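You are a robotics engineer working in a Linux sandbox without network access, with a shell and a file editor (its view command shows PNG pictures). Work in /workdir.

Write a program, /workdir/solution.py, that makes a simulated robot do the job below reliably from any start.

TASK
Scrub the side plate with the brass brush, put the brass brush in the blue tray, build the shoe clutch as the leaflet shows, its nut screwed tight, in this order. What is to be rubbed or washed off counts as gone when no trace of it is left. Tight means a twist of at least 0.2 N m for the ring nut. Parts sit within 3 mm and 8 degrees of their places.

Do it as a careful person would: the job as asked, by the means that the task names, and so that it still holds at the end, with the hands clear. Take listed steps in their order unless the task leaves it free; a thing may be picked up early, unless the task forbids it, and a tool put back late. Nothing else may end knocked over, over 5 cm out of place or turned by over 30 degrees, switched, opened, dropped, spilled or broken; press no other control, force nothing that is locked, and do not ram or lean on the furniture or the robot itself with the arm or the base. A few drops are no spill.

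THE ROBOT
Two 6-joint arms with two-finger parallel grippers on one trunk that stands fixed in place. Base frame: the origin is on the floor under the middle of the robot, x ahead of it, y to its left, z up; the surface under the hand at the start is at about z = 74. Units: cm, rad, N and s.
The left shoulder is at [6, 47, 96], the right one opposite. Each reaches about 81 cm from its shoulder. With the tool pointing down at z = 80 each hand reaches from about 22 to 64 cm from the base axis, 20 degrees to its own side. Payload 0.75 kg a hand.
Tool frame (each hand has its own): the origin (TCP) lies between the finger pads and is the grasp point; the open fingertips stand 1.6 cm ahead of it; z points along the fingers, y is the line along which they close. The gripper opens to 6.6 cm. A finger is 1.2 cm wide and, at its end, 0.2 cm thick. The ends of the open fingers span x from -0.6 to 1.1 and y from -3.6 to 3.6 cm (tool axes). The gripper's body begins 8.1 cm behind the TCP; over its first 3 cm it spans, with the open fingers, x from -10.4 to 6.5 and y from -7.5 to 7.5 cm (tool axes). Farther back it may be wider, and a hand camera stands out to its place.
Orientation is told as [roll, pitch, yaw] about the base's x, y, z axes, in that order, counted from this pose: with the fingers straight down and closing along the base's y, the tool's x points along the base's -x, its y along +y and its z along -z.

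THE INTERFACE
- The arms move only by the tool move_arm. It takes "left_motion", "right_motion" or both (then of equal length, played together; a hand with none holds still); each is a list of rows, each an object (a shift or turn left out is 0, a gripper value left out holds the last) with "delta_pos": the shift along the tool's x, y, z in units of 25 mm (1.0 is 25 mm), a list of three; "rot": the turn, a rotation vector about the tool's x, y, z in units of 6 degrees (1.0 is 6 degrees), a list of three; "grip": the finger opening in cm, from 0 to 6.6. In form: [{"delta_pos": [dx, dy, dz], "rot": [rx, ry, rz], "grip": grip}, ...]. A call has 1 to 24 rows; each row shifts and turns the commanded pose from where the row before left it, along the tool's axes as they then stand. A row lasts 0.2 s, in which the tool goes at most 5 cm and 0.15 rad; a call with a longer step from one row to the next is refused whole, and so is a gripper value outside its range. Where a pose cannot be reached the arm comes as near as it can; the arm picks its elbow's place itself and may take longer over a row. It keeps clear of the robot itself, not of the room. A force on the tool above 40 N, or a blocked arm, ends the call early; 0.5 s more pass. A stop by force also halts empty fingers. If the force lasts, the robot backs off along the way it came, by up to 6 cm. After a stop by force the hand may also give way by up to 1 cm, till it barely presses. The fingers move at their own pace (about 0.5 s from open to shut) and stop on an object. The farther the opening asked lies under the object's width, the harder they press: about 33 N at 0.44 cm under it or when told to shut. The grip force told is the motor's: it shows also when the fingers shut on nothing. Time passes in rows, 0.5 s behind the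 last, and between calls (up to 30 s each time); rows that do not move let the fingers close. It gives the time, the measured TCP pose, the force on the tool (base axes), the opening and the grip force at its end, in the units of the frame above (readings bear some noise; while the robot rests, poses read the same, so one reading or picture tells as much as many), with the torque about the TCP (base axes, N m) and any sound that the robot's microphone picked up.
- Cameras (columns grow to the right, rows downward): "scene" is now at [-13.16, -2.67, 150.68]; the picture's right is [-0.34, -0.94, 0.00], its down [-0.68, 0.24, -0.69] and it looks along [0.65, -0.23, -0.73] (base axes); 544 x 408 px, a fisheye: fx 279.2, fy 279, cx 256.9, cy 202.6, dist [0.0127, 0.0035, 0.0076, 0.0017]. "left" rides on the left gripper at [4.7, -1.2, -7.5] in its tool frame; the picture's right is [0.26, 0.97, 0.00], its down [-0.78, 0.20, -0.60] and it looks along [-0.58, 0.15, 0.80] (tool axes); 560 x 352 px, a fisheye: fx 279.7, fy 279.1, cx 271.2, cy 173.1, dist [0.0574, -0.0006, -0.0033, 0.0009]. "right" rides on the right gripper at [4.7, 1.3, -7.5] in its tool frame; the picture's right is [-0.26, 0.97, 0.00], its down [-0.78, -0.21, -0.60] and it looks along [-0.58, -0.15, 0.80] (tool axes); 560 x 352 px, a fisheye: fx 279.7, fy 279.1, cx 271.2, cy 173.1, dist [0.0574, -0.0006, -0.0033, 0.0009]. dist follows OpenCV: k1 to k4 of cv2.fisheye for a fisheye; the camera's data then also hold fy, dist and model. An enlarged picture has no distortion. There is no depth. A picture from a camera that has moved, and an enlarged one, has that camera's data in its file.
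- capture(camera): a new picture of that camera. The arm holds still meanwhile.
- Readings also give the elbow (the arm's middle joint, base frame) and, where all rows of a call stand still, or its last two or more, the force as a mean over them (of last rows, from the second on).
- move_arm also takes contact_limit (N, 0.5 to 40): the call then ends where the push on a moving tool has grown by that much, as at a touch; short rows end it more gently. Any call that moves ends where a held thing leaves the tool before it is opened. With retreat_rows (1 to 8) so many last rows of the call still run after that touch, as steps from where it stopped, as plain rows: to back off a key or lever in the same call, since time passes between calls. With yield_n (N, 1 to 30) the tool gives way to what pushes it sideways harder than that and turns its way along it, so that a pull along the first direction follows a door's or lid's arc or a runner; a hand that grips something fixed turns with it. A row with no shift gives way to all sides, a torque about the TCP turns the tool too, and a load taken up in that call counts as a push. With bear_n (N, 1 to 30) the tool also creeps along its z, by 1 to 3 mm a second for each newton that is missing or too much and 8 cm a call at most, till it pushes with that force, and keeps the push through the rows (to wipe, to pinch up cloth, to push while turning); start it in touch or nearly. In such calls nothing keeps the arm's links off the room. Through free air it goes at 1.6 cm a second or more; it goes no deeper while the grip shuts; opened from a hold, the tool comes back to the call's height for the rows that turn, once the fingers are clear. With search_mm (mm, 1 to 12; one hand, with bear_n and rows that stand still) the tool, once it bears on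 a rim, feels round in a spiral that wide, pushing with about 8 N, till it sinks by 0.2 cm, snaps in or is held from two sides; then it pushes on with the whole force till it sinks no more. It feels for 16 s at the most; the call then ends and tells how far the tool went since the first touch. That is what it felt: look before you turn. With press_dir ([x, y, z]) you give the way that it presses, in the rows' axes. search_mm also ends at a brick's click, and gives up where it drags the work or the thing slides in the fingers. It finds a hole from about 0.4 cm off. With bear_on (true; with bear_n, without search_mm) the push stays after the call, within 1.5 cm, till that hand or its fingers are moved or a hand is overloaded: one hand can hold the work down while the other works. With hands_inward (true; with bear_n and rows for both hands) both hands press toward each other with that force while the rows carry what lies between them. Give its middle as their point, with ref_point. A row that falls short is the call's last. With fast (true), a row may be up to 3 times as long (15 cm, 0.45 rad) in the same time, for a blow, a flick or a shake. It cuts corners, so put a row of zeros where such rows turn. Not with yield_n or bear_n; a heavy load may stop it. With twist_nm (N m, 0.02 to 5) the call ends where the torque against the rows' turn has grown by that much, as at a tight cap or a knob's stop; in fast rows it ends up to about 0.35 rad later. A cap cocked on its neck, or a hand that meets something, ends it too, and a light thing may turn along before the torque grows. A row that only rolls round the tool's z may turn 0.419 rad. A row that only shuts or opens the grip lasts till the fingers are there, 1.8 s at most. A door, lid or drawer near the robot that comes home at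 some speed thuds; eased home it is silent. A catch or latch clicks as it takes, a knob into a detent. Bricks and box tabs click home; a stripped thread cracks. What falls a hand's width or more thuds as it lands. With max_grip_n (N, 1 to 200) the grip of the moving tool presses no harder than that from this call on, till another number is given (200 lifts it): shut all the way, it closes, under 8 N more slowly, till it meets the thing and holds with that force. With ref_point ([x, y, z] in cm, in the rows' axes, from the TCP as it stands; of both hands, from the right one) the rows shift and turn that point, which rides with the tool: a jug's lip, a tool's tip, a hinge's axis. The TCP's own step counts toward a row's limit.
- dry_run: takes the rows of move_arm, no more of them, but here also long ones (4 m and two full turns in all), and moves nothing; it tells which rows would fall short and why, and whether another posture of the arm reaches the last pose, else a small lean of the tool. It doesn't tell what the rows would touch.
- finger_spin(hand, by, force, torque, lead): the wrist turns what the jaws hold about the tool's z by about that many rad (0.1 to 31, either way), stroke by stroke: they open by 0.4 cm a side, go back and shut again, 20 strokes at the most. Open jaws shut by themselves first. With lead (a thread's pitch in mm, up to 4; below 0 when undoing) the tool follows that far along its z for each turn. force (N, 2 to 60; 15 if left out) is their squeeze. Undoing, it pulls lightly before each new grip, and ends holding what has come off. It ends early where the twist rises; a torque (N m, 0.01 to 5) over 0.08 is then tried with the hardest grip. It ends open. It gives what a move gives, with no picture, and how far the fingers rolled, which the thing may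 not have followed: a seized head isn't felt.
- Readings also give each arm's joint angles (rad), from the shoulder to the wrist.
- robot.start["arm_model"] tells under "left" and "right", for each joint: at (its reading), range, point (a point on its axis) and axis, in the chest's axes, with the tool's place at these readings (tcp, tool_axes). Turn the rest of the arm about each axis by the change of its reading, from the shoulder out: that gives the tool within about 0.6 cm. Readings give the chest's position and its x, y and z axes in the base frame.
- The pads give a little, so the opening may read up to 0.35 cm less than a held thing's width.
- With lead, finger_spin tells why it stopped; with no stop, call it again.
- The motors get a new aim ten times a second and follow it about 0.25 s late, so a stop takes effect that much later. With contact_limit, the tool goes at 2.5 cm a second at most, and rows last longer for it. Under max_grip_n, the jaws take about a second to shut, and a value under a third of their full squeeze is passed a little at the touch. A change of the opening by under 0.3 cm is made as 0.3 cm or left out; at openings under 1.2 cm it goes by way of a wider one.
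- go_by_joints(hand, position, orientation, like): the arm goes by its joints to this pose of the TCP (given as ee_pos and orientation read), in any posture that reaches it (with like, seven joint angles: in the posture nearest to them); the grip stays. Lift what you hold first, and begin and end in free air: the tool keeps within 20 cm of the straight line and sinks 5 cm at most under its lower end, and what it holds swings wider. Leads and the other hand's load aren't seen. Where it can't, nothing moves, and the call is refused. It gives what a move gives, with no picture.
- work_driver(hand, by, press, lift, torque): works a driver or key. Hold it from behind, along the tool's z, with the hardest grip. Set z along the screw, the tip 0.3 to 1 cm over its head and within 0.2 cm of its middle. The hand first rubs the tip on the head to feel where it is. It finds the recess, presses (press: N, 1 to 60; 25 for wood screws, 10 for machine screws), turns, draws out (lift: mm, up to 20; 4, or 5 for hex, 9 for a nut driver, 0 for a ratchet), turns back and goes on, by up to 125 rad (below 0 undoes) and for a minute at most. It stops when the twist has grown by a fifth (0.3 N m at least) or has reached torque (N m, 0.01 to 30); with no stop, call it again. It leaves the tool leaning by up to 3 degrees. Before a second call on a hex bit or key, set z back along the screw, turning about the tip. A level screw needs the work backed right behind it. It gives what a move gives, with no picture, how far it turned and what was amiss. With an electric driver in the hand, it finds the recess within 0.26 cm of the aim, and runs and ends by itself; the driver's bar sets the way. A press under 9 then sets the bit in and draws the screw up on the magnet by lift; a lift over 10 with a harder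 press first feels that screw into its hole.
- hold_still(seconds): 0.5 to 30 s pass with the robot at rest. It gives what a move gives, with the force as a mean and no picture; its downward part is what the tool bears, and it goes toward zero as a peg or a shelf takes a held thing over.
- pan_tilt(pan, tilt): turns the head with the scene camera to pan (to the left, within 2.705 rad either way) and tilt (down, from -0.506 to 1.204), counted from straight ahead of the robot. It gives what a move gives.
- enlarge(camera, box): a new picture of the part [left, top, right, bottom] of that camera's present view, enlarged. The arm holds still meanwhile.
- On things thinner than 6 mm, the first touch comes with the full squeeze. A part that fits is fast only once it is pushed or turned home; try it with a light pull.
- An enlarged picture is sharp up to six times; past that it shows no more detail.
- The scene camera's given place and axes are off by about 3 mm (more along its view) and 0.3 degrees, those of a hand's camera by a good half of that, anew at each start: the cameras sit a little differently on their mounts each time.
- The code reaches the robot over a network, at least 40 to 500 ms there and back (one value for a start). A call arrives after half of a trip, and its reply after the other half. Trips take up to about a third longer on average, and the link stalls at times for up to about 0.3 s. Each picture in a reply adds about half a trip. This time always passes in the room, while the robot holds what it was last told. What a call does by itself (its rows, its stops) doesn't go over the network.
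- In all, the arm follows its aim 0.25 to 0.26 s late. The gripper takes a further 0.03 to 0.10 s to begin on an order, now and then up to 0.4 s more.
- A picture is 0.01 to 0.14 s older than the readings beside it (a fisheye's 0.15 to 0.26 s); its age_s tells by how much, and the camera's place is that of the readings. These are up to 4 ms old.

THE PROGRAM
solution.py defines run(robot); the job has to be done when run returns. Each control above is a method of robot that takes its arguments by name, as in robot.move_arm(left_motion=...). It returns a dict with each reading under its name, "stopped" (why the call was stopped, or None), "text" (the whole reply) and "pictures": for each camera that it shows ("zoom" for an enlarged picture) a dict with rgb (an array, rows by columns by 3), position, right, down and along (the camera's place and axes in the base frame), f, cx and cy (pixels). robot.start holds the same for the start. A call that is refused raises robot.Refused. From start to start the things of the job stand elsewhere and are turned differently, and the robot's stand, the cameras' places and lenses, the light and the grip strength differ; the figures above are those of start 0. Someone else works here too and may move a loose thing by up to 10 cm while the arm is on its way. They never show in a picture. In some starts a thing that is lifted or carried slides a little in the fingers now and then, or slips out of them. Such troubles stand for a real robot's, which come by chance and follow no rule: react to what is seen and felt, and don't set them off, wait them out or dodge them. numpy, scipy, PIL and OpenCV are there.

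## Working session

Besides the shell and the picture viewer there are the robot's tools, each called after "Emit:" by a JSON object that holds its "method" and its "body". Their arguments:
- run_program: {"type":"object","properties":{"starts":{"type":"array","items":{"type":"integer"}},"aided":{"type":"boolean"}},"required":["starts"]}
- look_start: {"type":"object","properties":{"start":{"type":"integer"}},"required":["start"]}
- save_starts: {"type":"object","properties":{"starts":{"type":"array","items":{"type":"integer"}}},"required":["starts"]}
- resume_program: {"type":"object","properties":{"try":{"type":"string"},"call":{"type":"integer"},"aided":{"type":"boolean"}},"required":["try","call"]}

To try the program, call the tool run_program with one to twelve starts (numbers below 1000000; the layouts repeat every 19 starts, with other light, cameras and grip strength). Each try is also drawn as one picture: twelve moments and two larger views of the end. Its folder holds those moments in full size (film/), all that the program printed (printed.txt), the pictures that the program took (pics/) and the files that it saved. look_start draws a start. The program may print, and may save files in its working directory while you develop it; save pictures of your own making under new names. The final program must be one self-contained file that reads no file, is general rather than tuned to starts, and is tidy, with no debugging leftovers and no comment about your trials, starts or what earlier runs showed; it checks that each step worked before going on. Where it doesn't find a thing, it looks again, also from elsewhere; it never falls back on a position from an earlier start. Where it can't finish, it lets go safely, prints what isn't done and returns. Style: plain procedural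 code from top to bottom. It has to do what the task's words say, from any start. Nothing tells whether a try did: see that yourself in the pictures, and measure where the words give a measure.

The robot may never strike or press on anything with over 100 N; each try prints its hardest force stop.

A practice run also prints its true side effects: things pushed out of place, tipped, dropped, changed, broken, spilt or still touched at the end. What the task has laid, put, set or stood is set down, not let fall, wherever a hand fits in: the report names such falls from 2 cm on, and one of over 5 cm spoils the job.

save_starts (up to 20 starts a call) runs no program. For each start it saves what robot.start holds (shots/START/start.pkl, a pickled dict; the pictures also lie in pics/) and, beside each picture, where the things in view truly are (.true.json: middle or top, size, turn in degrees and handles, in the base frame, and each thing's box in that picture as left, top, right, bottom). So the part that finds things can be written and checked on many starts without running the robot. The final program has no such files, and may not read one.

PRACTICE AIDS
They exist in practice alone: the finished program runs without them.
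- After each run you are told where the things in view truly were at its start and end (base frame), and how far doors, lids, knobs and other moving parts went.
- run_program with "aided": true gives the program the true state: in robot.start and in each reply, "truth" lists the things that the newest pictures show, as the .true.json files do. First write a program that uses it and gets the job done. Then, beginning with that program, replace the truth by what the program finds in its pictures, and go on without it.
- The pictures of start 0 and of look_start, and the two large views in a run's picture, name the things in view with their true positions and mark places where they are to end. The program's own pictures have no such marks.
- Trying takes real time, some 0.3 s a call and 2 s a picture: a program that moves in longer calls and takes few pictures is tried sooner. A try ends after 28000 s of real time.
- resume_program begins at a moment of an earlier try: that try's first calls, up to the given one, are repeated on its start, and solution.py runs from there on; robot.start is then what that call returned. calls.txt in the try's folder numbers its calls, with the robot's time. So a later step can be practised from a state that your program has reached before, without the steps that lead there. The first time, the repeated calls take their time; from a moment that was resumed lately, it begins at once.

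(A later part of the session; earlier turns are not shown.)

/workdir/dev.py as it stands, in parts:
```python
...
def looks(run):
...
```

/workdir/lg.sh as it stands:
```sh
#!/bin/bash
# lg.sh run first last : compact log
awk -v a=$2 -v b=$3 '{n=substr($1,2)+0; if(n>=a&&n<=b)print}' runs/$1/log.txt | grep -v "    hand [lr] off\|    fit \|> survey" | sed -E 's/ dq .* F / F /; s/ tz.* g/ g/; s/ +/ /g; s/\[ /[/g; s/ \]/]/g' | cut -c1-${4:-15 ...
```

View /workdir/v/a.png

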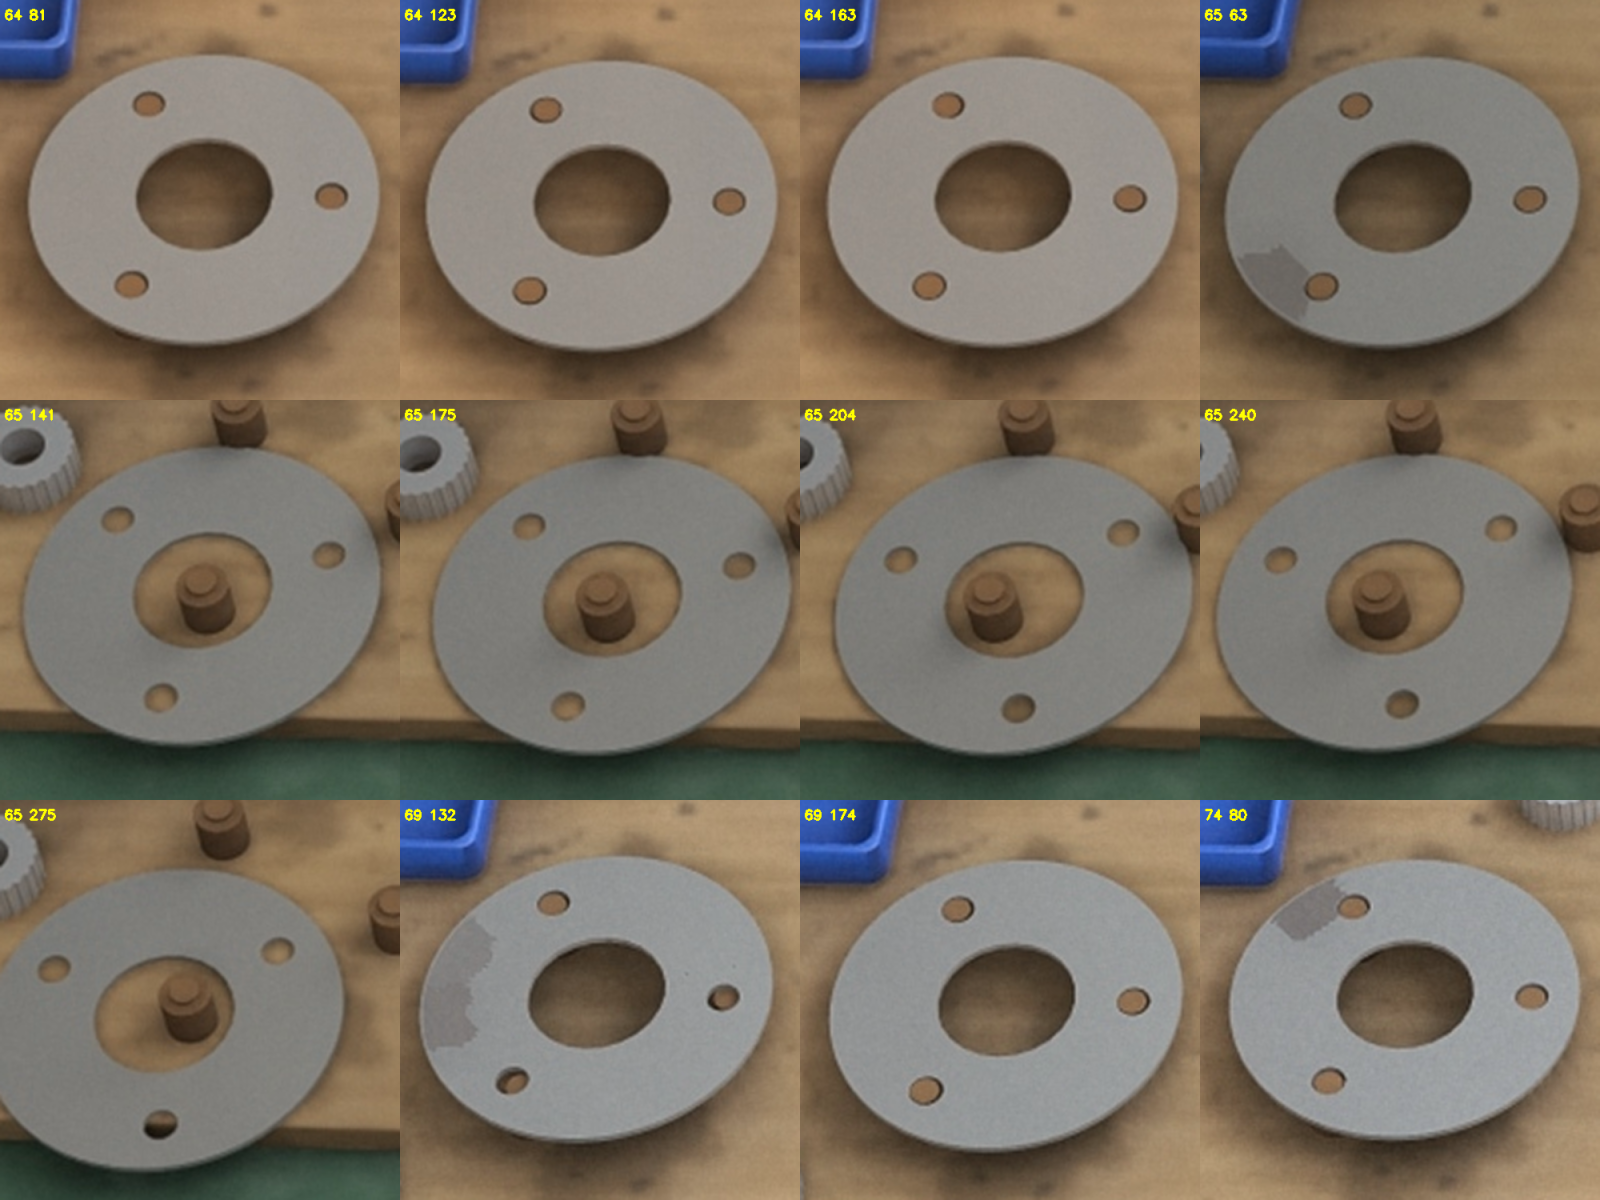

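```bash
cd /workdir; grep -n "FAILED STEP\|  ! " runs/016_start65/log.txt runs/016_start70/log.txt runs/016_start67/log.txt runs/016_start69/log.txt runs/016_start72/log.txt | sed 's/runs.016_start//; s/log.txt:[0-9]*://' | cut -c1-150 | head -30; ./lg.sh 016_start70 63 88 150
```

```text
65/[98 174] FAILED STEP scrub_plate Failed('the plate is not where it was seen')
65/[293 541] FAILED STEP fit_next_part Failed('the shoe 2 is not where it was seen')
65/[415 676]   ! move_arm stopped in row 3 (left hand): the held thing left the tool; the commanded pose is now the measured one 
65/[415 676] FAILED STEP fit_next_part Failed('the plate has slipped out of the left hand')
65/[433 699]   ! move_arm stopped in row 4 (left hand): the held thing left the tool; the commanded pose is now the measured one 
65/[433 699] FAILED STEP fit_next_part Failed('the plate has slipped out of the left hand')
65/[449 717]   ! move_arm stopped in row 1 (left hand): the force on the tool passed its limit at 40 N (the readings are from after the stop); the com
65/[449 717] FAILED STEP fit_next_part Failed('the fingers shut to 3.7 cm on the plate')
65/[564 854] FAILED STEP fit_next_part Failed('the drum lies so in the hand that its place is out of reach')
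70/[79 155] FAILED STEP scrub_plate Failed('the plate is not where it was seen')
70/[160 297] FAILED STEP scrub_plate Failed('the plate does not lie as it did')
70/[366 614]   ! move_arm stopped in row 6 (left hand): the held thing left the tool; the commanded pose is now the measured one 
70/[366 614] FAILED STEP fit_next_part Failed('the plate has slipped out of the left hand')
67/[121 203]   ! move_arm stopped in row 12 (left hand): the force on the tool passed its limit at 40 N (the readings are from after the stop); the co
69/[15 24] FAILED STEP scrub_plate Failed('the brush is not where it was seen')
69/[129 238]   ! move_arm stopped in row 7 (left hand): the force on the tool passed its limit at 40 N (the readings are from after the stop); the com
72/[92 148]   ! move_arm stopped in row 3 (left hand): the force on the tool passed its limit at 40 N (the readings are from after the stop); the comm
72/[250 357] FAILED STEP fit_next_part Failed('the shoe 3 lies 0.0 cm beside and 1.3 cm above its seat')
72/[269 380]   ! move_arm stopped in row 3 (left hand): the force on the tool passed its limit at 40 N (the readings are from after the stop); the com
72/[269 380] FAILED STEP fit_next_part Failed('the left arm did not get through: stopped in row 3 (left hand): the force on the tool passed its limit 
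72/[270 381]   ! move_arm stopped in row 4 (left hand): the force on the tool passed its limit at 40 N (the readings are from after the stop); the com
72/[271 382]   ! move_arm stopped in row 3 (left hand): the force on the tool passed its limit at 40 N (the readings are from after the stop); the com
72/[272 383]   ! move_arm stopped in row 3 (left hand): the force on the tool passed its limit at 40 N (the readings are from after the stop); the com
72/[424 559]   ! move_arm stopped in row 4 (left hand): the held thing left the tool; the commanded pose is now the measured one 
72/[424 559] FAILED STEP fit_next_part Failed('the plate has slipped out of the left hand')
[64 126] move l 28 to [33.64 19.47 82.87] by [-2.85 -11.25 -1.83] err [0.04 0.07 -0.16] F [1. 0. 4.] w1.22 e1.65 s-12 g30.3 
[65 126] scrub_sector left 150.0 160.0
[66 128] move l 2 to [33.83 19.42 81.23] by [-0.12 -0.02 -1.26] err [0.01 0.1 0.12] F [-8. 8. 1.] w1.22 e1.63 s-12 g29.9 
[68 131] move l 4 to [33.84 19.41 79.59] by [-0.1 -0.17 -1.84] err [0.11 -0.05 0.46] F [-2. 3. 15.] w1.22 e1.63 s-12 g30.0 
[70 138] move l 24 to [33.84 19.41 79.65] by [-0.11 0.05 -0.4] err [0.44 0.07 0.42] F [-5. 6. 8.] w1.22 e1.63 s-12 g29.7 
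[71 139] move l 2 to [34.28 19.48 81.57] by [0. 0. 1.5] err [-0.29 -0.25 0.] F [1. 0. -8.] w1.22 e1.62 s-12 g29.9 
[71 139] -> scrub_sector True cpu0.3
[71 139] scrub_sector left 210.0 210.0
[72 142] move l 8 to [33.85 15.27 81.24] by [-0.14 -3.96 -0.33] err [0.18 -0.07 -0.09] F [-6. 6. 1.] w1.22 e1.56 s-9 g30.1 
[74 144] move l 3 to [33.98 15.33 79.58] by [-0.12 -0.11 -1.46] err [0.01 -0.01 0.44] F [-1. 2. 11.] w1.22 e1.57 s-10 g30.0 
[76 151] move l 24 to [33.98 15.33 79.63] by [-0.01 0.01 -0.4] err [-0.16 0.15 0.01] F [-7. 8. 1.] w1.22 e1.58 s-10 g29.9 
[77 152] move l 1 to [33.82 15.48 81.14] by [0. 0. 1.5] err [-0.07 0.07 -0.07] F [2. -1. -9.] w1.22 e1.57 s-10 g29.8 
[77 152] -> scrub_sector True cpu0.3
[77 152] scrub_sector left 270.0 270.0
[78 155] move l 9 to [37.48 13.31 81.23] by [3.73 -2.24 0.17] err [0.18 -0.04 -0.08] F [-7. 7. 2.] w1.22 e1.46 s-6 g30.0 
[79 155] scrub_sector FAILED the plate is not where it was seen
[79 155] FAILED STEP scrub_plate Failed('the plate is not where it was seen')
[79 155] free_hand left
[80 158] move l 6 to [37.66 13.27 83.66] by [0. 0. 2.5] err [-0.16 0.16 -0.05] F [1. -1. -8.] w1.22 e1.45 s-7 g29.8 
[80 158] set_aside left
[80 158] put_down left
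[81 162] move l 13 to [31.87 32.37 79.59] by [-5.62 18.94 -4.02] err [-0.07 -0.28 0.13] F [1. 0. 5.] w1.22 e2.01 s-21 g29.6 
[83 164] move l 1 to [31.94 32.41 78.36] by [0.14 0.32 -1.35] err [0.06 -0.04 0.04] F [-6. 2. 4.] w1.22 e2.00 s-21 g29.8 
[84 166] move l 4 to [31.94 32.41 76.66] by [-0.06 0.04 -1.74] err [0.04 0.04 0.34] F [-2. 2. 18.] w1.22 e2.00 s-21 g30.1 
[84 166] let_go left
[86 169] move l 3 to [32.52 32.7 80.49] by [0.67 0.17 3.93] err [0.01 0.02 0.15] F [0. -1. -8.] w2.63 e1.97 s-20 g0.1 
[86 169] free_hand right
[87 174] move l 22 to [28. 44. 98.] by [-4.53 11.29 17.36] err [-0.24 0.12 0.05] F [8. -1. -1.] w2.63 e2.06 s-30 g0.1 
[87 174] survey
```

```bash
cd /workdir; ./lg.sh 016_start65 64 99 150 | grep -v "> scrub_sector"; python3 -c "
from dev import *
for run,a,b in (('016_start70',60,80),('016_start65',62,99)):
    L=looks(run)
    for n in L:
        if a<=n<=b: print(run[-2:],n,[(t['name'][:5],t['centre'],t['yaw'],t['tilt']) for t in L[n]['truth'] if t['name'].startswith(('side plate','brass')) and 'centre' in t])
"
```

```text
[65 113] move l 29 to [34.17 19.7 82.52] by [-3.58 -10.65 -1.97] err [-0.01 0.05 -0.12] F [2. -1. 4.] w1.25 e1.62 s-12 g22.8 
[66 113] scrub_sector left 150.0 160.0
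[67 115] move l 2 to [34.24 19.66 80.79] by [0.34 -0.18 -1.93] err [0.04 0.15 -0.11] F [-1. -1. 4.] w1.25 e1.63 s-12 g23.2 
[69 116] move l 3 to [34.42 19.64 79.3] by [0.03 -0.15 -1.4] err [0.24 -0.24 0.53] F [-9. 9. 12.] w1.25 e1.62 s-11 g23.0 
[71 123] move l 24 to [34.42 19.64 79.42] by [-0.24 0.24 -0.4] err [0.09 -0.18 0.37] F [-7. 7. 6.] w1.25 e1.63 s-11 g23.4 
[72 124] move l 1 to [34.51 19.46 81.29] by [0. 0. 1.5] err [0.07 -0.06 0.23] F [1. -0. -8.] w1.25 e1.62 s-12 g22.7 
[72 124] scrub_sector left 210.0 210.0
[73 126] move l 8 to [34.44 15.34 80.95] by [-0.14 -4.06 -0.58] err [0.14 -0.21 -0.] F [-5. 6. 2.] w1.25 e1.53 s-9 g22.9 
[75 128] move l 3 to [34.51 15.37 79.25] by [0.1 0.18 -1.77] err [-0.13 -0.07 0.36] F [2. -1. 13.] w1.25 e1.56 s-9 g22.9 
[77 134] move l 24 to [34.51 15.37 79.21] by [0.13 0.07 -0.4] err [-0.17 -0.05 0.35] F [-8. 9. 7.] w1.25 e1.56 s-9 g22.8 
[78 136] move l 2 to [34.34 15.32 81.06] by [0. 0. 1.5] err [-0.05 0.05 -0.06] F [2. -3. -8.] w1.25 e1.55 s-9 g23.2 
[78 136] scrub_sector left 270.0 270.0
[79 138] move l 9 to [38.23 13.2 80.9] by [3.94 -2.17 -0.1] err [0.29 0.18 -0.03] F [-7. 8. 1.] w1.25 e1.43 s-6 g22.9 
[81 140] move l 3 to [38.24 13.07 79.2] by [0.01 -0.08 -1.52] err [0.05 -0.22 0.45] F [-9. 8. 7.] w1.25 e1.42 s-6 g22.8 
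[83 146] move l 24 to [38.24 13.07 79.25] by [-0.05 0.22 -0.4] err [-0.42 -0.3 0.41] F [-8. 6. 6.] w1.25 e1.43 s-6 g23.0 
[84 147] move l 2 to [37.82 12.77 81.16] by [0. 0. 1.5] err [0.29 0.46 -0.15] F [4. -3. -8.] w1.25 e1.43 s-6 g23.5 
[84 147] scrub_sector left 330.0 330.0
[85 150] move l 9 to [42.09 15.29 80.85] by [3.98 2.06 -0.16] err [0.04 -0.2 0.06] F [-9. 8. 1.] w1.25 e1.38 s-5 g23.2 
[87 152] move l 3 to [42.02 15.31 79.29] by [-0.69 0.4 -1.58] err [-0.1 -0.02 0.37] F [2. -2. 9.] w1.25 e1.40 s-5 g23.2 
[89 158] move l 24 to [42.02 15.31 79.26] by [0.1 0.02 -0.4] err [-0.13 -0.1 0.42] F [9. -10. -1.] w1.25 e1.41 s-5 g22.5 
[90 159] move l 2 to [41.89 15.2 81.18] by [0. 0. 1.5] err [-0.27 0.33 -0.07] F [0. -2. -8.] w1.25 e1.41 s-5 g22.9 
[90 159] scrub_sector left 390.0 390.0
[91 162] move l 9 to [42.05 19.68 80.94] by [0.43 4.15 -0.17] err [-0.06 0.16 -0.12] F [10. -10. -7.] w1.25 e1.48 s-7 g23.2 
[93 164] move l 3 to [42.19 19.78 79.11] by [-0.24 -0.24 -1.42] err [0.35 -0.36 0.62] F [-9. 7. 9.] w1.25 e1.46 s-7 g23.0 
[95 170] move l 24 to [42.19 19.78 79.32] by [-0.35 0.36 -0.4] err [0.23 -0.52 0.27] F [9. -8. -4.] w1.28 e1.46 s-7 g22.6 
[96 171] move l 1 to [42.41 19.26 81.09] by [0. 0. 1.5] err [0.19 -0.05 0.16] F [1. -1. -9.] w1.28 e1.45 s-7 g23.3 
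[96 171] scrub_sector left 450.0 450.0
[97 174] move l 9 to [38.25 22.06 80.76] by [-4.35 2.85 -0.5] err [0.01 0.03 -0.07] F [9. -8. -6.] w1.28 e1.59 s-11 g23.2 
[98 174] scrub_sector FAILED the plate is not where it was seen
[98 174] FAILED STEP scrub_plate Failed('the plate is not where it was seen')
[98 174] free_hand left
[99 177] move l 6 to [38.26 22.09 83.18] by [0. 0. 2.5] err [0.12 -0.1 0.2] F [1. 0. -8.] w1.25 e1.58 s-11 g23.2 
[99 177] set_aside left
[99 177] put_down left
70 62 [('brass', [32.4, 34.3, 83.2], -42.0, 6), ('side ', [38.4, 17.1, 76.8], -80.0, 2)]
70 65 [('brass', [41.1, 16.9, 81.4], 160.0, 6), ('side ', [38.4, 17.1, 76.8], -80.0, 2)]
70 67 [('brass', [41.1, 17.2, 80.2], 161.0, 3), ('side ', [38.4, 17.1, 76.8], -80.0, 2)]
70 73 [('brass', [40.5, 18.3, 79.1], -149.0, 4), ('side ', [38.3, 16.9, 76.9], -87.0, 0)]
70 79 [('brass', [38.4, 19.3, 79.4], -90.0, 2), ('side ', [38.4, 15.0, 76.0], -90.0, 9)]
65 63 [('brass', [32.0, 34.2, 84.3], -37.0, 8), ('side ', [38.0, 17.6, 76.7], -90.0, 0)]
65 66 [('brass', [40.0, 17.8, 81.9], 165.0, 6), ('side ', [38.0, 17.6, 76.7], -90.0, 0)]
65 68 [('brass', [40.4, 17.8, 79.9], 165.0, 6), ('side ', [38.0, 17.6, 76.7], -90.0, 0)]
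65 74 [('brass', [39.7, 18.6, 79.8], -145.0, 2), ('side ', [38.0, 17.5, 76.8], -91.0, 2)]
65 80 [('brass', [37.8, 19.8, 80.2], -84.0, 7), ('side ', [38.0, 17.5, 76.7], -90.0, 0)]
65 86 [('brass', [36.4, 18.1, 80.3], -26.0, 7), ('side ', [37.6, 17.6, 76.8], -83.0, 2)]
65 92 [('brass', [36.0, 16.4, 80.0], 35.0, 5), ('side ', [37.4, 17.6, 76.8], -80.0, 2)]
65 98 [('brass', [37.7, 15.6, 79.8], 94.0, 5), ('side ', [35.4, 19.6, 75.3], -65.0, 0)]
```

```bash
cd /workdir; ./lg.sh 016_start65 404 490 170 | grep -v "free_hand\|survey\|=====\|FAILED$\|fit_plate\|plan_move plate\|to \[28\. \|take FAILED\|let_go" | head -60
```

```text
[405 667] move l 24 to [36.13 23.32 81.62] by [8.69 -21.01 -16.82] err [-0.31 -0.35 -0.85] F [-8. 6. 2.] w4.35 e1.62 s-12 g0.0 
[407 669] move l 2 to [36.23 23.79 79.26] by [0.42 0.81 -1.43] err [0.06 -0.02 0.08] F [2. -1. 4.] w4.35 e1.63 s-12 g0.0 
[409 670] move l 2 to [35.66 23.89 77.11] by [-0.64 0.13 -2.22] err [-0. 0.01 0.08] F [2. -2. 4.] w4.35 e1.66 s-13 g0.0 
[411 671] move l 1 to [35.65 23.93 77.11] by [-0.01 0.03 -0.1] err [-0.07 -0.01 0.] F [2. -2. 4.] w4.35 e1.67 s-13 g0.1 
[413 673] move l 2 to [35.64 23.89 76.5] by [0.06 -0.04 -0.52] err [-0.12 -0.07 0.41] F [-8. 6. 13.] w4.41 e1.66 s-13 g0.7 
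[415 676] ! move_arm stopped in row 3 (left hand): the held thing left the tool; the commanded pose is now the measured one 
[415 676] move l 6 to [35.79 23.89 79.45] by [0. 0. 2.5] err [-0.17 -0.13 -1.82] F [-4. 2. 0.] w0.00 e1.66 s-13 g18.6 STOP
[415 676] FAILED STEP fit_next_part Failed('the plate has slipped out of the left hand')
[417 678] move l 3 to [36.45 23.84 81.53] by [0.78 0.07 3.91] err [-0.09 0.12 -0.06] F [-0. -0. -7.] w0.81 e1.63 s-12 g0.1 
[424 685] -> plan_move left merit 0.69 p47>p47 to [38.39 17.7 76.6] yaw 0 goal False cpu1.0
[424 685] take left plate
[425 692] move l 14 to [37.55 24.45 80.18] by [9.98 -19.63 -18.01] err [-0.25 -0.29 -0.69] F [-1. 1. 3.] w4.41 e2.17 s-19 g0.0 
[427 693] move l 2 to [37.18 22.5 78.45] by [-0.12 -1.66 -1.2] err [-0.02 -0.05 0.01] F [-6. 3. 5.] w4.41 e2.14 s-18 g0.2 
[429 695] move l 2 to [37.67 20.84 76.98] by [0.51 -1.61 -1.53] err [0.12 0.09 -0.02] F [-6. 3. 6.] w4.41 e2.08 s-17 g0.1 
[431 697] move l 3 to [37.78 20.86 76.37] by [-0.01 -0.06 -0.6] err [0.34 -0.45 0.55] F [-5. 2. 11.] w4.41 e2.07 s-16 g0.1 
[433 699] ! move_arm stopped in row 4 (left hand): the held thing left the tool; the commanded pose is now the measured one 
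[433 699] move l 6 to [37.97 20.26 79.41] by [0. 0. 2.5] err [0.12 0.13 -1.57] F [-2. 1. 0.] w0.00 e2.07 s-16 g18.0 STOP
[433 699] FAILED STEP fit_next_part Failed('the plate has slipped out of the left hand')
[435 702] move l 3 to [37.43 22.93 80.65] by [-0.71 2.55 2.79] err [0.12 0.02 0.21] F [6. -4. -9.] w0.81 e2.14 s-18 g0.1 
[441 706] -> plan_move left merit 0.82 p12>p12 to [38.39 17.7 76.6] yaw 0 goal False cpu1.0
[441 706] take left plate
[442 712] move l 14 to [39.07 18.84 81.65] by [11.44 -25.35 -16.57] err [-0.12 0.06 -1.06] F [-7. 7. 4.] w4.41 e1.60 s-9 g0.1 
[444 713] move l 1 to [39.04 18.46 79.36] by [0.1 -0.44 -1.35] err [0. -0.1 0.01] F [-7. 6. 4.] w4.41 e1.60 s-9 g0.1 
[446 715] move l 2 to [38.86 18.02 77.21] by [-0.19 -0.34 -2.29] err [0.01 -0.03 0.03] F [2. -1. 5.] w4.41 e1.60 s-9 g0.1 
[448 716] move l 2 to [38.74 18.05 76.61] by [-0.13 0.05 -0.52] err [0.18 -0.05 0.51] F [-1. 3. 16.] w4.47 e1.61 s-9 g1.7 
[449 717] ! move_arm stopped in row 1 (left hand): the force on the tool passed its limit at 40 N (the readings are from after the stop); the commanded pose is now the me
[449 717] FAILED STEP fit_next_part Failed('the fingers shut to 3.7 cm on the plate')
[451 719] move l 3 to [39.06 18.76 81.04] by [0.25 0.81 3.89] err [-0.02 -0.05 0.21] F [-0. -1. -7.] w4.52 e1.61 s-9 g0.0 
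[457 723] -> plan_move left merit 0.85 p1>p0 to [38.39 17.7 76.6] yaw 0 goal False cpu1.0
[457 723] take left plate
[458 729] move l 10 to [38.67 17.43 81.6] by [10.82 -26.63 -16.57] err [-0.54 -0.28 -0.54] F [-8. 8. 3.] w4.52 e1.51 s-8 g0.1 
[460 730] move l 2 to [38.87 17.36 79.25] by [0.74 0.21 -1.62] err [0.12 0.03 0.03] F [-8. 8. 3.] w4.52 e1.49 s-8 g0.1 
[462 732] move l 2 to [38.78 17.4 77.05] by [-0.21 0.02 -2.25] err [-0.01 -0.13 0.11] F [2. -1. 4.] w4.52 e1.50 s-8 g0.0 
[464 733] move l 1 to [38.76 17.41 77.05] by [-0.01 0.14 -0.17] err [-0.08 -0.19 0.] F [0. -0. 3.] w4.52 e1.50 s-8 g0.1 
[466 734] move l 2 to [38.74 17.39 76.45] by [0.05 0.16 -0.5] err [0.06 -0.12 0.38] F [-2. 1. 12.] w4.41 e1.50 s-8 g0.0 
[468 737] move l 6 to [38.87 17.15 79.34] by [0. 0. 2.5] err [-0.02 0.09 0.16] F [0. -0. -9.] w2.84 e1.50 s-8 g22.7 
[469 737] -> take w 2.84 of 3.0 in hand d [-0.06 0.06 -0.26] r [-0.3 -0.1 -1.8] cpu1.0
[469 737] put_down left
[470 740] move l 10 to [38.02 14.35 80.68] by [-0.83 -2.9 1.18] err [-0.14 0.02 -0.15] F [-5. 7. 1.] w2.84 e1.42 s-6 g22.8 
[472 742] move l 1 to [38.03 14.35 79.39] by [0.15 -0.02 -1.14] err [0.04 0.03 0.02] F [1. -1. 3.] w2.84 e1.42 s-6 g22.8 
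[473 743] move l 4 to [38.03 14.35 77.69] by [-0.04 -0.03 -1.72] err [0.11 -0.18 0.6] F [1. -1. 14.] w2.87 e1.43 s-6 g22.7 
[475 745] move l 3 to [38.04 14.32 81.76] by [-0.01 0.04 4.] err [0.03 -0.1 0.13] F [0. -0. -8.] w4.26 e1.41 s-6 g0.1 
[475 745] -> plan_move left merit 1.39 p28>p28 to [53.8 2.87 86.] yaw 120 goal True cpu0.4
[475 745] take left plate
[476 751] move l 23 to [40.4 21.39 81.91] by [2.34 7.17 0.01] err [0.15 -0.16 -0.03] F [-13. 6. 1.] w4.55 e1.20 s-6 g0.1 
[478 753] move l 2 to [39.26 21.42 79.8] by [-1.29 0.19 -2.06] err [0.09 0.11 0.1] F [2. -1. 4.] w4.55 e1.27 s-7 g0.0 
[480 754] move l 2 to [38.11 21.28 77.87] by [-1.24 -0.26 -2.11] err [-0.12 -0.03 0.1] F [3. 0. 3.] w4.55 e1.32 s-8 g0.1 
[482 755] move l 1 to [38.02 21.32 77.86] by [0.02 0.08 -0.21] err [-0.07 -0.03 0.01] F [1. 0. 4.] w4.55 e1.32 s-8 g0.0 
[485 758] move l 6 to [37.91 21.31 80.22] by [0. 0. 2.5] err [-0.16 -0.03 -0.14] F [1. -1. -9.] w2.96 e1.32 s-8 g23.1 
[486 758] -> take w 2.96 of 3.1 in hand d [0.07 0.04 -0.23] r [1. 0.2 2.1] cpu1.1
[486 758] approach_holder left
[488 766] move l 26 to [54.39 2.71 89.62] by [16.64 -18.58 9.54] err [-0.32 -0.07 -0.24] F [-14. 14. -0.] w2.96 e0.71 s9 g22.9 
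[490 768] move l 3 to [50.88 0.86 87.07] by [-3.48 -2.08 -2.03] err [0.18 -0.07 -0.16] F [16. -18. -3.] w2.96 e0.82 s8 g23.7 
```

```bash
cd /workdir; ./lg.sh 016_start70 160 200 170 | grep -v "free_hand\|survey\|=====\|FAILED$\|fit_plate\|plan_move plate\|to \[28\. \|take FAILED\|let_go" | head -30;  ./lg.sh 016_start70 355 400 170 | grep -v "free_hand\|survey\|=====\|FAILED$\|fit_plate\|plan_move plate\|to \[28\. \|take FAILED\|let_go" | head -24; python3 -c "
from dev import *
L=looks('016_start65'); ns=[n for n in L if 404<=n<=470 and L[n]['camera']!='scene']; print(ns)
"
```

```text
[160 297] rusty_sectors FAILED the plate does not lie as it did
[160 297] FAILED STEP scrub_plate Failed('the plate does not lie as it did')
[161 300] move l 6 to [36.48 30.93 87.41] by [0. 0. 2.5] err [-0.05 0.11 -0.07] F [1. -2. -8.] w1.25 e1.93 s-18 g30.1 
[161 300] set_aside left
[161 300] put_down left
[162 305] move l 17 to [29.32 32.33 79.53] by [-7.11 1.29 -7.81] err [-0.06 -0.17 -0.14] F [0. 0. 4.] w1.25 e2.10 s-23 g29.8 
[164 307] move l 1 to [29.33 32.34 78.24] by [0.08 0.18 -1.16] err [0.09 0.01 0.13] F [-4. 1. 4.] w1.25 e2.10 s-23 g29.9 
[165 309] move l 4 to [29.33 32.34 76.54] by [-0.09 -0.01 -1.83] err [0.04 -0.05 0.19] F [-0. 2. 17.] w1.25 e2.10 s-23 g30.1 
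[166 310] move l 2 to [29.33 32.34 75.94] by [-0.04 0.05 -0.79] err [0.02 -0.11 0.66] F [-5. 4. 33.] w1.25 e2.10 s-23 g30.1 
[168 313] move l 3 to [29.93 32.53 79.84] by [0.64 0.18 3.94] err [0.08 -0.03 0.18] F [-0. -1. -8.] w2.65 e2.07 s-23 g0.0 
[177 318] -> plan_move left merit 1.45 p14f>p0 to [37.24 18.1 76.6] yaw 0 goal True cpu6.9
[177 318] take left plate
[178 337] move l 14 to [41.25 23.23 82.52] by [13.35 -20.87 -15.57] err [0.01 0.13 -0.46] F [-7. 3. 3.] w4.55 e1.70 s-11 g0.0 
[180 339] move l 2 to [42.24 22.29 80.41] by [0.97 -1.07 -1.63] err [-0.02 -0.1 0.02] F [-7. 5. 3.] w4.55 e1.67 s-10 g0.1 
[182 341] move l 2 to [42.26 21.76 78.29] by [0.05 -0.43 -2.13] err [0.17 -0.11 0.14] F [-3. 2. 4.] w4.55 e1.67 s-9 g0.1 
[184 343] move l 1 to [42.2 21.78 78.29] by [-0.24 0.13 -0.16] err [-0.2 0.06 -0.18] F [-2. 1. 2.] w4.55 e1.68 s-10 g0.0 
[186 345] move l 2 to [42.25 21.62 77.71] by [0.26 -0.21 -0.4] err [0.02 -0.03 -0.07] F [-7. 4. 4.] w4.55 e1.67 s-9 g0.1 
[188 349] move l 6 to [42.3 21.58 80.16] by [0. 0. 2.5] err [-0.11 0.08 -0.19] F [1. -0. -9.] w2.91 e1.66 s-9 g29.9 
[189 349] -> take w 2.91 of 3.0 in hand d [0.03 0.02 -0.66] r [0.1 -0.1 0.5] cpu1.3
[189 349] put_down left
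[190 351] move l 5 to [40.48 17.25 80.28] by [-1.72 -4.41 0.31] err [0.11 0.03 -0.08] F [-8. 8. 1.] w2.91 e1.46 s-6 g30.2 
[192 353] move l 1 to [40.46 17.24 78.98] by [-0.12 -0.03 -1.21] err [-0.01 -0.06 -0.01] F [1. -1. 3.] w2.91 e1.46 s-6 g30.0 
[193 355] move l 4 to [40.46 17.24 77.28] by [0.01 0.06 -1.69] err [0.02 -0.06 0.61] F [-4. 3. 14.] w2.91 e1.46 s-6 g30.2 
[195 358] move l 3 to [40.55 17.18 81.37] by [-0.01 0.01 4.] err [0.02 0.08 0.08] F [1. 0. -8.] w4.32 e1.45 s-6 g0.0 
[195 358] OK scrub_plate
[358 596] -> plan_move left merit 1.39 p27>p28 to [52.6 3.3 86.] yaw 120 goal True cpu0.4
[358 596] take left plate
[359 606] move l 23 to [38.84 22.5 82.01] by [10.84 -21.24 -16.64] err [-0.33 -0.05 -0.85] F [-10. 5. 2.] w4.63 e1.32 s-8 g0.0 
[361 608] move l 2 to [37.43 21.6 79.8] by [-1.09 -0.85 -1.65] err [0.08 -0.06 0.11] F [2. 0. 5.] w4.63 e1.36 s-8 g0.1 
[363 610] move l 2 to [36.52 21.39 77.89] by [-0.98 -0.15 -2.04] err [-0.04 0.01 -0.] F [2. -0. 4.] w4.63 e1.41 s-9 g0.0 
[366 614] ! move_arm stopped in row 6 (left hand): the held thing left the tool; the commanded pose is now the measured one 
[366 614] move l 6 to [36.47 21.41 80.37] by [0. 0. 2.5] err [0.16 -0.02 -0.58] F [5. -3. -1.] w0.00 e1.40 s-9 g22.5 STOP
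[366 614] FAILED STEP fit_next_part Failed('the plate has slipped out of the left hand')
[368 617] move l 3 to [38.3 21.77 83.34] by [1.67 0.36 3.56] err [0.02 0.05 0.02] F [0. -1. -7.] w0.81 e1.33 s-8 g0.0 
[374 622] -> plan_move left merit 1.39 p28>p28 to [52.6 3.3 86.] yaw 0 goal True cpu0.3
[374 622] take left plate
[375 629] move l 10 to [33.2 21.34 81.96] by [5.01 -22.69 -16.43] err [-0.06 0.12 -0.68] F [-3. 5. 4.] w4.60 e1.97 s-17 g0.1 
[377 632] move l 2 to [32.99 21.25 80.19] by [-0.15 -0.2 -1.76] err [-0.03 -0.03 -0.04] F [-5. 5. 3.] w4.60 e1.95 s-16 g0.1 
[379 634] move l 2 to [34.08 21.44 78.16] by [1.13 0.22 -1.9] err [0.03 -0.05 0.11] F [-5. 5. 5.] w4.60 e1.93 s-16 g0.1 
[382 638] move l 6 to [34.22 21.31 80.67] by [0. 0. 2.5] err [0.07 -0.18 0.35] F [1. -1. -10.] w2.83 e1.92 s-15 g30.4 
[383 638] -> take w 2.83 of 3.1 in hand d [-0.09 -0.03 0.06] r [0.2 -0.3 0.5] cpu0.7
[383 638] approach_holder left
[384 643] move l 11 to [54.93 5.49 89.29] by [20.65 -15.63 8.27] err [-0.09 0.2 -0.89] F [-14. 14. -2.] w2.83 e0.65 s8 g29.9 
[386 645] move l 3 to [50.93 6.49 87.24] by [-4.29 0.38 -0.81] err [-0.11 -0.33 -0.06] F [14. -16. -5.] w2.81 e0.92 s5 g29.7 
[388 648] move l 5 to [50.93 6.5 86.56] by [0.18 0.29 -0.52] err [0.22 0.24 0.11] F [1. -0. 3.] w2.81 e0.92 s5 g29.8 
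[389 648] misfit z10.60 [0.21 0.23 0.18] [0.22 0.24 0.18] [0.21 0.24 0.19] r [-0.1 0. -0.1]
[390 650] move l 5 to [50.93 6.5 86.56] by [-0.22 -0.24 -0.18] err [0.01 -0.11 0.09] F [2. -1. 3.] w2.78 e0.91 s5 g28.7 
[391 650] misfit z10.60 [-0.02 0.12 -0.35] [-0.23 -0.21 -0.] [0.2 -0.21 -0.09] r [0.7 3.3 3.6]
[392 653] move l 6 to [51.1 6.65 86.58] by [0.17 0.21 0.02] err [-0.04 0.07 0.01] F [1. -0. 4.] w2.78 e1.02 s4 g28.4 
[406, 408, 410, 412, 426, 428, 430, 443, 445, 447, 459, 461, 463, 465, 469]
```

```bash
cd /workdir; cat > t_tw.py <<'E'
import re,glob,numpy as np,sys
np.set_printoptions(precision=1,suppress=True,linewidth=200)
out={}
for f in sorted(glob.glob('runs/01[4-9]_*/log.txt')):
    cur=None;kind=None
    for l in open(f):
        m=re.search(r"\] (fit_shoe|fit_plate|fit_nut|fit_drum)( shoe \d)?$",l.strip())
        if m: kind=m[1]
        if re.search(r"\] approach_holder \w+$",l.strip()): cur=[]; out.setdefault(kind,[]).append((f[5:-8],l.split()[0],cur))
        if 'let_go' in l or 'FAILED' in l: cur=None
        m=re.search(r"hand \w off \[(.*?)\] twist \[(.*?)\]",l)
        if m and cur is not None: cur.append([float(x) for x in (m[1]+' '+m[2]).split()])
for kind,v in out.items():
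    a=[np.array(c) for _,_,c in v if len(c)>3]
    print(kind,len(a),'view->next',np.sqrt(np.mean([(c[1]-c[0])**2 for c in a],0)).round(2).tolist(),'view->later',np.sqrt(np.mean(np.vstack([(c[2:]-c[0])**2 for c in a]),0)).round(2).tolist(),'step',np.sqrt(np.mean(np.vstack([np.diff(c[2:],axis=0)**2 for c in a]),0)).round(2).tolist())
for r,n,c in out['fit_plate']:
    c=np.array(c)
    if len(c)>3: print(r,n,'z',c[:,5],'| x',c[-3:,3],'y',c[-3:,4])
E
python3 t_tw.py
```

```text
fit_shoe 70 view->next [0.07, 0.08, 0.1, 0.32, 0.31, 0.25] view->later [0.07, 0.1, 0.11, 0.32, 0.29, 0.26] step [0.03, 0.03, 0.08, 0.11, 0.12, 0.17]
fit_plate 23 view->next [0.15, 0.1, 0.09, 0.33, 0.54, 0.38] view->later [0.13, 0.12, 0.1, 0.44, 0.66, 0.81] step [0.06, 0.04, 0.08, 0.29, 0.52, 0.59]
fit_nut 19 view->next [0.09, 0.09, 0.08, 0.47, 0.21, 0.84] view->later [0.07, 0.13, 0.07, 0.61, 0.2, 0.92] step [0.03, 0.03, 0.05, 0.22, 0.15, 0.18]
014_start38 [291 z [-0.9 -1.1 -1.2 -1.  -0.9 -1.2 -1.3 -1.1] | x [3.9 4.  4. ] y [0.2 0.  0.5]
014_start39 [260 z [ 0.5  0.4  0.5  0.4 -0.6 -0.6 -0.4 -0.5 -0.3  1.3  1.6] | x [1.4 1.4 0.4] y [1.3 1.5 2.2]
014_start40 [280 z [-2.2 -2.1 -2.3 -2.1 -1.7 -1.9 -1.8 -1.9 -1.5 -0.7] | x [0.3 0.5 0.4] y [0.5 0.5 0.9]
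014_start41 [375 z [-2.7 -2.6 -2.5 -2.4 -2.5 -2.3 -3.  -2.8 -2.7 -2.8] | x [2.2 2.2 2.3] y [-1.7 -1.7 -1.8]
014_start43 [326 z [-0.9 -0.7 -0.7 -1.1 -0.1 -0.4 -0.2 -0.1] | x [0.9 0.8 0.6] y [-1.3 -0.6  0.1]
014_start49 [317 z [5.6 4.7 4.6 4.8 5.2 5.1 5.5 5.2 5.2 5.6 5.6] | x [-4.2 -4.9 -4.7] y [5.1 5.7 5.5]
014_start49 [404 z [-0.7 -0.7 -0.7 -0.8 -1.  -1.  -1.3] | x [0.8 0.7 1.1] y [2.1 2.2 2.3]
014_start52 [331 z [-0.9 -0.8 -0.6 -0.1  0.  -0.1  0.6] | x [-2.4 -2.3 -2.6] y [0.2 0.1 0.6]
014_start53 [557 z [-0.1 -0.4 -0.2 -0.8 -1.  -0.9 -1.  -1.  -1.   0.1  0.1] | x [-1.3 -1.4 -1.3] y [-0.4 -0.3 -1. ]
014_start56 [339 z [-0.9 -1.2 -1.4 -0.9 -1.8 -1.8 -1. ] | x [0.4 0.3 0.1] y [0.3 0.2 0.1]
016_start57 [278 z [-1.  -1.5 -1.7 -1.7 -1.7 -1.9 -1.3 -1.3 -1.1 -1.5 -1.2 -1.4 -1.2 -1.2 -1.2 -1.3 -0.9 -1.3 -1.1 -1.2 -1.2 -1.2 -1.3 -0.9 -1.  -1.  -1.2] | x [4.1 4.  4.1] y [ 0.3 -0.4 -0.4]
016_start57 [360 z [-0.9 -0.8 -0.9 -0.7 -2.  -2.2 -2.2 -1.9 -1.1 -1.2] | x [4.2 3.9 4. ] y [0.3 0.8 0.2]
016_start60 [283 z [-1.8 -2.3 -2.3 -2.2 -2.8 -2.1 -2.2 -2.1 -2.2 -2.8] | x [2.1 2.2 2.4] y [-0.4 -0.3 -0.6]
016_start63 [364 z [-0.1  0.7  0.3  0.5  0.5  0.5  0.4] | x [1.1 1.  1. ] y [-1.8 -1.2 -1.2]
016_start63 [401 z [-1.6 -1.3 -1.4 -1.6 -1.1 -1.  -1.2  3.5] | x [0.2 0.  1.2] y [-2.4 -2.5 -1.5]
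016_start64 [348 z [-2.1 -2.6 -2.8 -2.7 -3.1 -3.  -3.2 -2.8 -3.  -3.2 -3.1] | x [1.7 1.7 1.8] y [3.6 3.6 3.3]
016_start65 [486 z [2.  2.7 2.9 3.3 3.6 4.  3.4 3.3 3.7 3.2] | x [-2.4 -2.6 -2.3] y [3.  3.8 3. ]
016_start66 [371 z [ 1.9  2.3  2.2  1.3  2.2 -0.4  1.5  1.2  1.4  2.4] | x [-3.5 -3.5 -2.3] y [-1.8 -1.8 -0.8]
016_start67 [283 z [-2.3 -2.5 -2.8 -3.  -3.2 -3.1 -3.2 -2.9 -3.1 -3.3 -3.4] | x [0.5 0.6 0.6] y [-3.7 -3.7 -3.5]
016_start69 [357 z [-0.4 -0.3 -0.5 -0.6 -0.6 -0.8] | x [2.4 2.5 2.6] y [-0.1 -0.2 -0.2]
016_start70 [383 z [2.7 2.5 2.5 2.3 2.3 2.3 1.7 1.  1.1 1.1 0.3] | x [1.9 1.8 1.6] y [-0.5 -0.4 -0.4]
016_start72 [441 z [0.5 0.4 0.2 0.4 0.9 0.3 0.8 0.8 0.4 0.7 0.7 0.1 0.5 0.5] | x [-0.6 -0.4 -0.5] y [-1.7 -1.6 -1.8]
016_start74 [319 z [-2.2 -2.3 -2.1 -2.2 -1.9 -2.1 -2.3 -2.2] | x [0.2 0.4 0.5] y [-1.2 -1.2 -1.2]
```

```bash
cd /workdir; ./lg.sh 016_start57 277 335 175 | grep -v "sink\|approach\|survey" | sed -E 's/ e[0-9.]+ s-?[0-9]+ g.*//; s/to \[[^]]*\] //' | head -70
```

```text
[277 472] move l 6 by [0. 0. 2.5] err [0.04 -0.09 0.1] F [2. -1. -8.] w2.91
[278 472] -> take w 2.91 of 3.1 in hand d [-0.18 0.04 -0.12] r [-0.4 -0.6 -2.2] cpu0.8
[279 478] move l 20 by [17.6 -16.67 9.25] err [-0.34 0.19 -0.84] F [-12. 12. -0.] w2.91
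[281 482] move l 7 by [-3.9 -2.52 -1.24] err [0.09 -0.38 0.09] F [1. -1. 3.] w2.91
[283 484] move l 5 by [-0.15 0.18 -0.81] err [0.09 0.22 -0.07] F [2. -0. 4.] w2.91
[284 484] misfit z10.60 [0.09 0.2 -0.01] [0.11 0.21 -0.02] [0.1 0.22 -0.02] r [0.1 0.1 0.1]
[285 486] move l 2 by [-0.1 -0.2 -2.98] err [0.04 0.08 -0.05] F [2. -1. 3.] w2.91
[286 486] slip_over left 6.165737379338372 0.5
[287 490] move l 5 by [-0.14 0.01 -0.95] err [-0.09 0.05 -0.04] F [-1. 2. 4.] w2.91
[288 490] misfit z6.57 [-0.22 0.03 -0.09] [-0.21 0.02 -0.01] [-0.25 0.03 0.16] r [-0.7 -2.3 -0.1]
[289 493] move l 6 by [0.25 -0.04 0.08] err [0.07 -0.05 0.17] F [1. -2. 4.] w2.85
[290 493] misfit z6.57 [0.1 -0.06 -0.22] [0.09 -0.1 0.35] [0.07 -0.02 0.22] r [-5.3 -1.6 -0.2]
[291 497] move l 6 by [-0.06 -0.01 -0.19] err [-0.13 0.07 -0.2] F [-6. 7. 2.] w2.85
[292 497] misfit z6.57 [-0.14 0.22 -0.23] [-0.05 0.23 -0.25] [-0.1 0.3 -0.21] r [0.2 -0.3 0.8]
[293 500] move l 6 by [0.08 -0.2 0.25] err [0.06 -0.04 0.18] F [1. 0. 4.] w2.85
[294 500] misfit z6.57 [0.09 -0.14 0.29] [0.1 -0.14 0.3] [0.1 -0.13 0.29] r [-0.1 0.1 0.1]
[295 504] move l 5 by [-0.1 0.14 -0.3] err [-0.07 0.1 -0.14] F [-1. 2. 4.] w2.85
[296 504] misfit z6.57 [-0.03 0.15 -0.11] [-0.03 0.15 -0.1] [-0.02 0.16 -0.16] r [-0.2 0.6 0.1]
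[297 506] move l 3 by [0. 0. -0.78] err [0.06 -0.17 0.6] F [-7. 10. 9.] w2.85
[298 506] misfit z5.67 [0.02 -0.06 0.58] [-0.03 -0.07 0.59] [-0.01 -0.11 0.61] r [-0.2 -0.3 -0.5]
[299 509] move l 3 by [0.02 0.05 -0.89] err [0.24 -0.39 0.84] F [-11. 12. 5.] w2.85
[300 509] misfit z5.67 [0.21 -0.46 0.48] [0.23 -0.47 0.53] [0.2 -0.45 0.6] r [-0.5 -1.1 0.1]
[301 511] move l 1 by [0. 0. 0.5] err [0.08 -0.07 -0.06] F [3. -3. -8.] w2.85
[302 513] move l 6 by [-0.29 0.53 -0.03] err [0.09 -0.16 -0.12] F [2. -3. 3.] w2.85
[303 513] misfit z6.57 [0.11 -0.14 -0.11] [0.07 -0.14 -0.11] [0.09 -0.17 -0.1] r [-0.1 -0.1 -0.3]
[304 516] move l 6 by [-0.08 0.14 0.11] err [0.08 0.04 0.16] F [1. -2. 3.] w2.85
[305 516] misfit z6.57 [0.09 0.05 0.15] [0.12 0.05 0.16] [0.1 0.08 0.18] r [-0.1 -0.2 0.3]
[306 519] move l 6 by [-0.11 -0.05 -0.16] err [0. 0.02 -0.05] F [-1. 0. 4.] w2.85
[307 519] misfit z6.57 [-0.01 -0. -0.05] [-0.03 -0. -0.05] [-0.01 -0.01 -0.08] r [-0.1 0.3 -0.1]
[308 522] move l 3 by [0. -0. -0.84] err [0.08 -0.11 0.5] F [5. -7. 7.] w2.85
[309 522] misfit z5.67 [0.07 -0.11 0.51] [0.04 -0.11 0.55] [0.05 -0.14 0.55] r [-0.4 -0.2 -0.4]
[310 524] move l 3 by [-0.04 0.1 -0.84] err [0.14 -0.32 0.83] F [-12. 13. 4.] w2.85
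[311 524] misfit z5.67 [0.17 -0.37 0.47] [0.16 -0.38 0.53] [0.15 -0.39 0.58] r [-0.6 -0.9 -0.2]
[312 526] move l 1 by [0. 0. 0.5] err [0.03 -0.03 -0.05] F [7. -8. -9.] w2.85
[313 528] move l 5 by [-0.18 0.4 -0.05] err [-0.04 0.13 0.1] F [-2. 4. 2.] w2.85
[314 528] misfit z6.57 [-0.12 0.25 -0.13] [-0.08 0.26 -0.15] [-0.1 0.29 -0.15] r [0.2 0.2 0.5]
[315 531] move l 6 by [0.08 -0.24 0.14] err [0.04 -0.06 -0.05] F [1. -1. 4.] w2.85
[316 531] misfit z6.57 [0.12 -0.11 0.15] [0.07 -0.12 0.19] [0.1 -0.15 0.16] r [-0.4 0.1 -0.5]
[317 534] move l 5 by [-0.09 0.1 -0.19] err [0.07 0.03 -0.] F [1. 1. 3.] w2.85
[318 534] misfit z6.57 [0.05 -0. 0.02] [0.08 0. -0.01] [0.06 0.02 0.02] r [0.3 -0.2 0.2]
[319 538] move l 5 by [-0.07 0.01 0.01] err [-0.03 -0.08 -0.01] F [1. -1. 5.] w2.85
[320 538] misfit z6.57 [0. -0.09 0.] [-0.03 -0.09 0.01] [-0.02 -0.12 0.03] r [-0.1 -0.2 -0.3]
[321 541] move l 5 by [0.03 0.08 -0.] err [-0.01 0.01 0.] F [0. 0. 2.] w2.85
[322 541] misfit z6.57 [-0.05 0.01 -0.02] [-0.01 0.01 -0.01] [-0.03 0.05 -0.04] r [-0.1 0.2 0.4]
[323 543] move l 3 by [0. -0. -0.88] err [0.06 -0.12 0.54] F [1. -0. 7.] w2.85
[324 543] misfit z5.67 [0.02 -0.1 0.52] [0.06 -0.1 0.56] [0.04 -0.06 0.55] r [-0.4 -0.1 0.3]
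[325 546] move l 3 by [-0.05 0.1 -0.85] err [-0.02 -0.14 0.59] F [-8. 8. 6.] w2.85
[326 546] misfit z5.67 [-0.02 -0.13 0.27] [-0.02 -0.13 0.33] [-0.03 -0.13 0.35] r [-0.6 -0.6 -0.1]
[327 548] move l 1 by [0. 0. 0.5] err [0. 0.06 -0.11] F [5. -5. -8.] w2.85
[328 550] move l 6 by [0.03 0.06 0.21] err [-0.1 0.06 -0.01] F [2. -4. 3.] w2.85
[329 550] misfit z6.57 [-0.06 0.05 0.03] [-0.05 0.05 0.02] [-0.05 0.07 -0.04] r [0. 0.7 0.1]
[330 553] move l 6 by [0.04 -0.05 -0.04] err [0.02 -0.05 0.05] F [0. -0. 4.] w2.85
[331 553] misfit z6.57 [0.01 -0.06 0.03] [0.01 -0.07 0.06] [0.01 -0.06 0.05] r [-0.3 -0. -0.]
[332 556] move l 3 by [0. -0. -0.95] err [0.02 -0.08 0.36] F [1. -1. 6.] w2.85
[333 556] misfit z5.67 [-0.03 -0.15 0.27] [-0.01 -0.16 0.36] [-0.03 -0.13 0.4] r [-0.9 -0.9 0.1]
[334 559] move l 2 by [0.03 0.14 -0.62] err [-0.03 -0.15 0.6] F [-13. 13. 7.] w2.85
[335 559] misfit z5.67 [-0.02 -0.13 0.28] [-0.02 -0.13 0.31] [-0.02 -0.12 0.32] r [-0.3 -0.2 0.]
```

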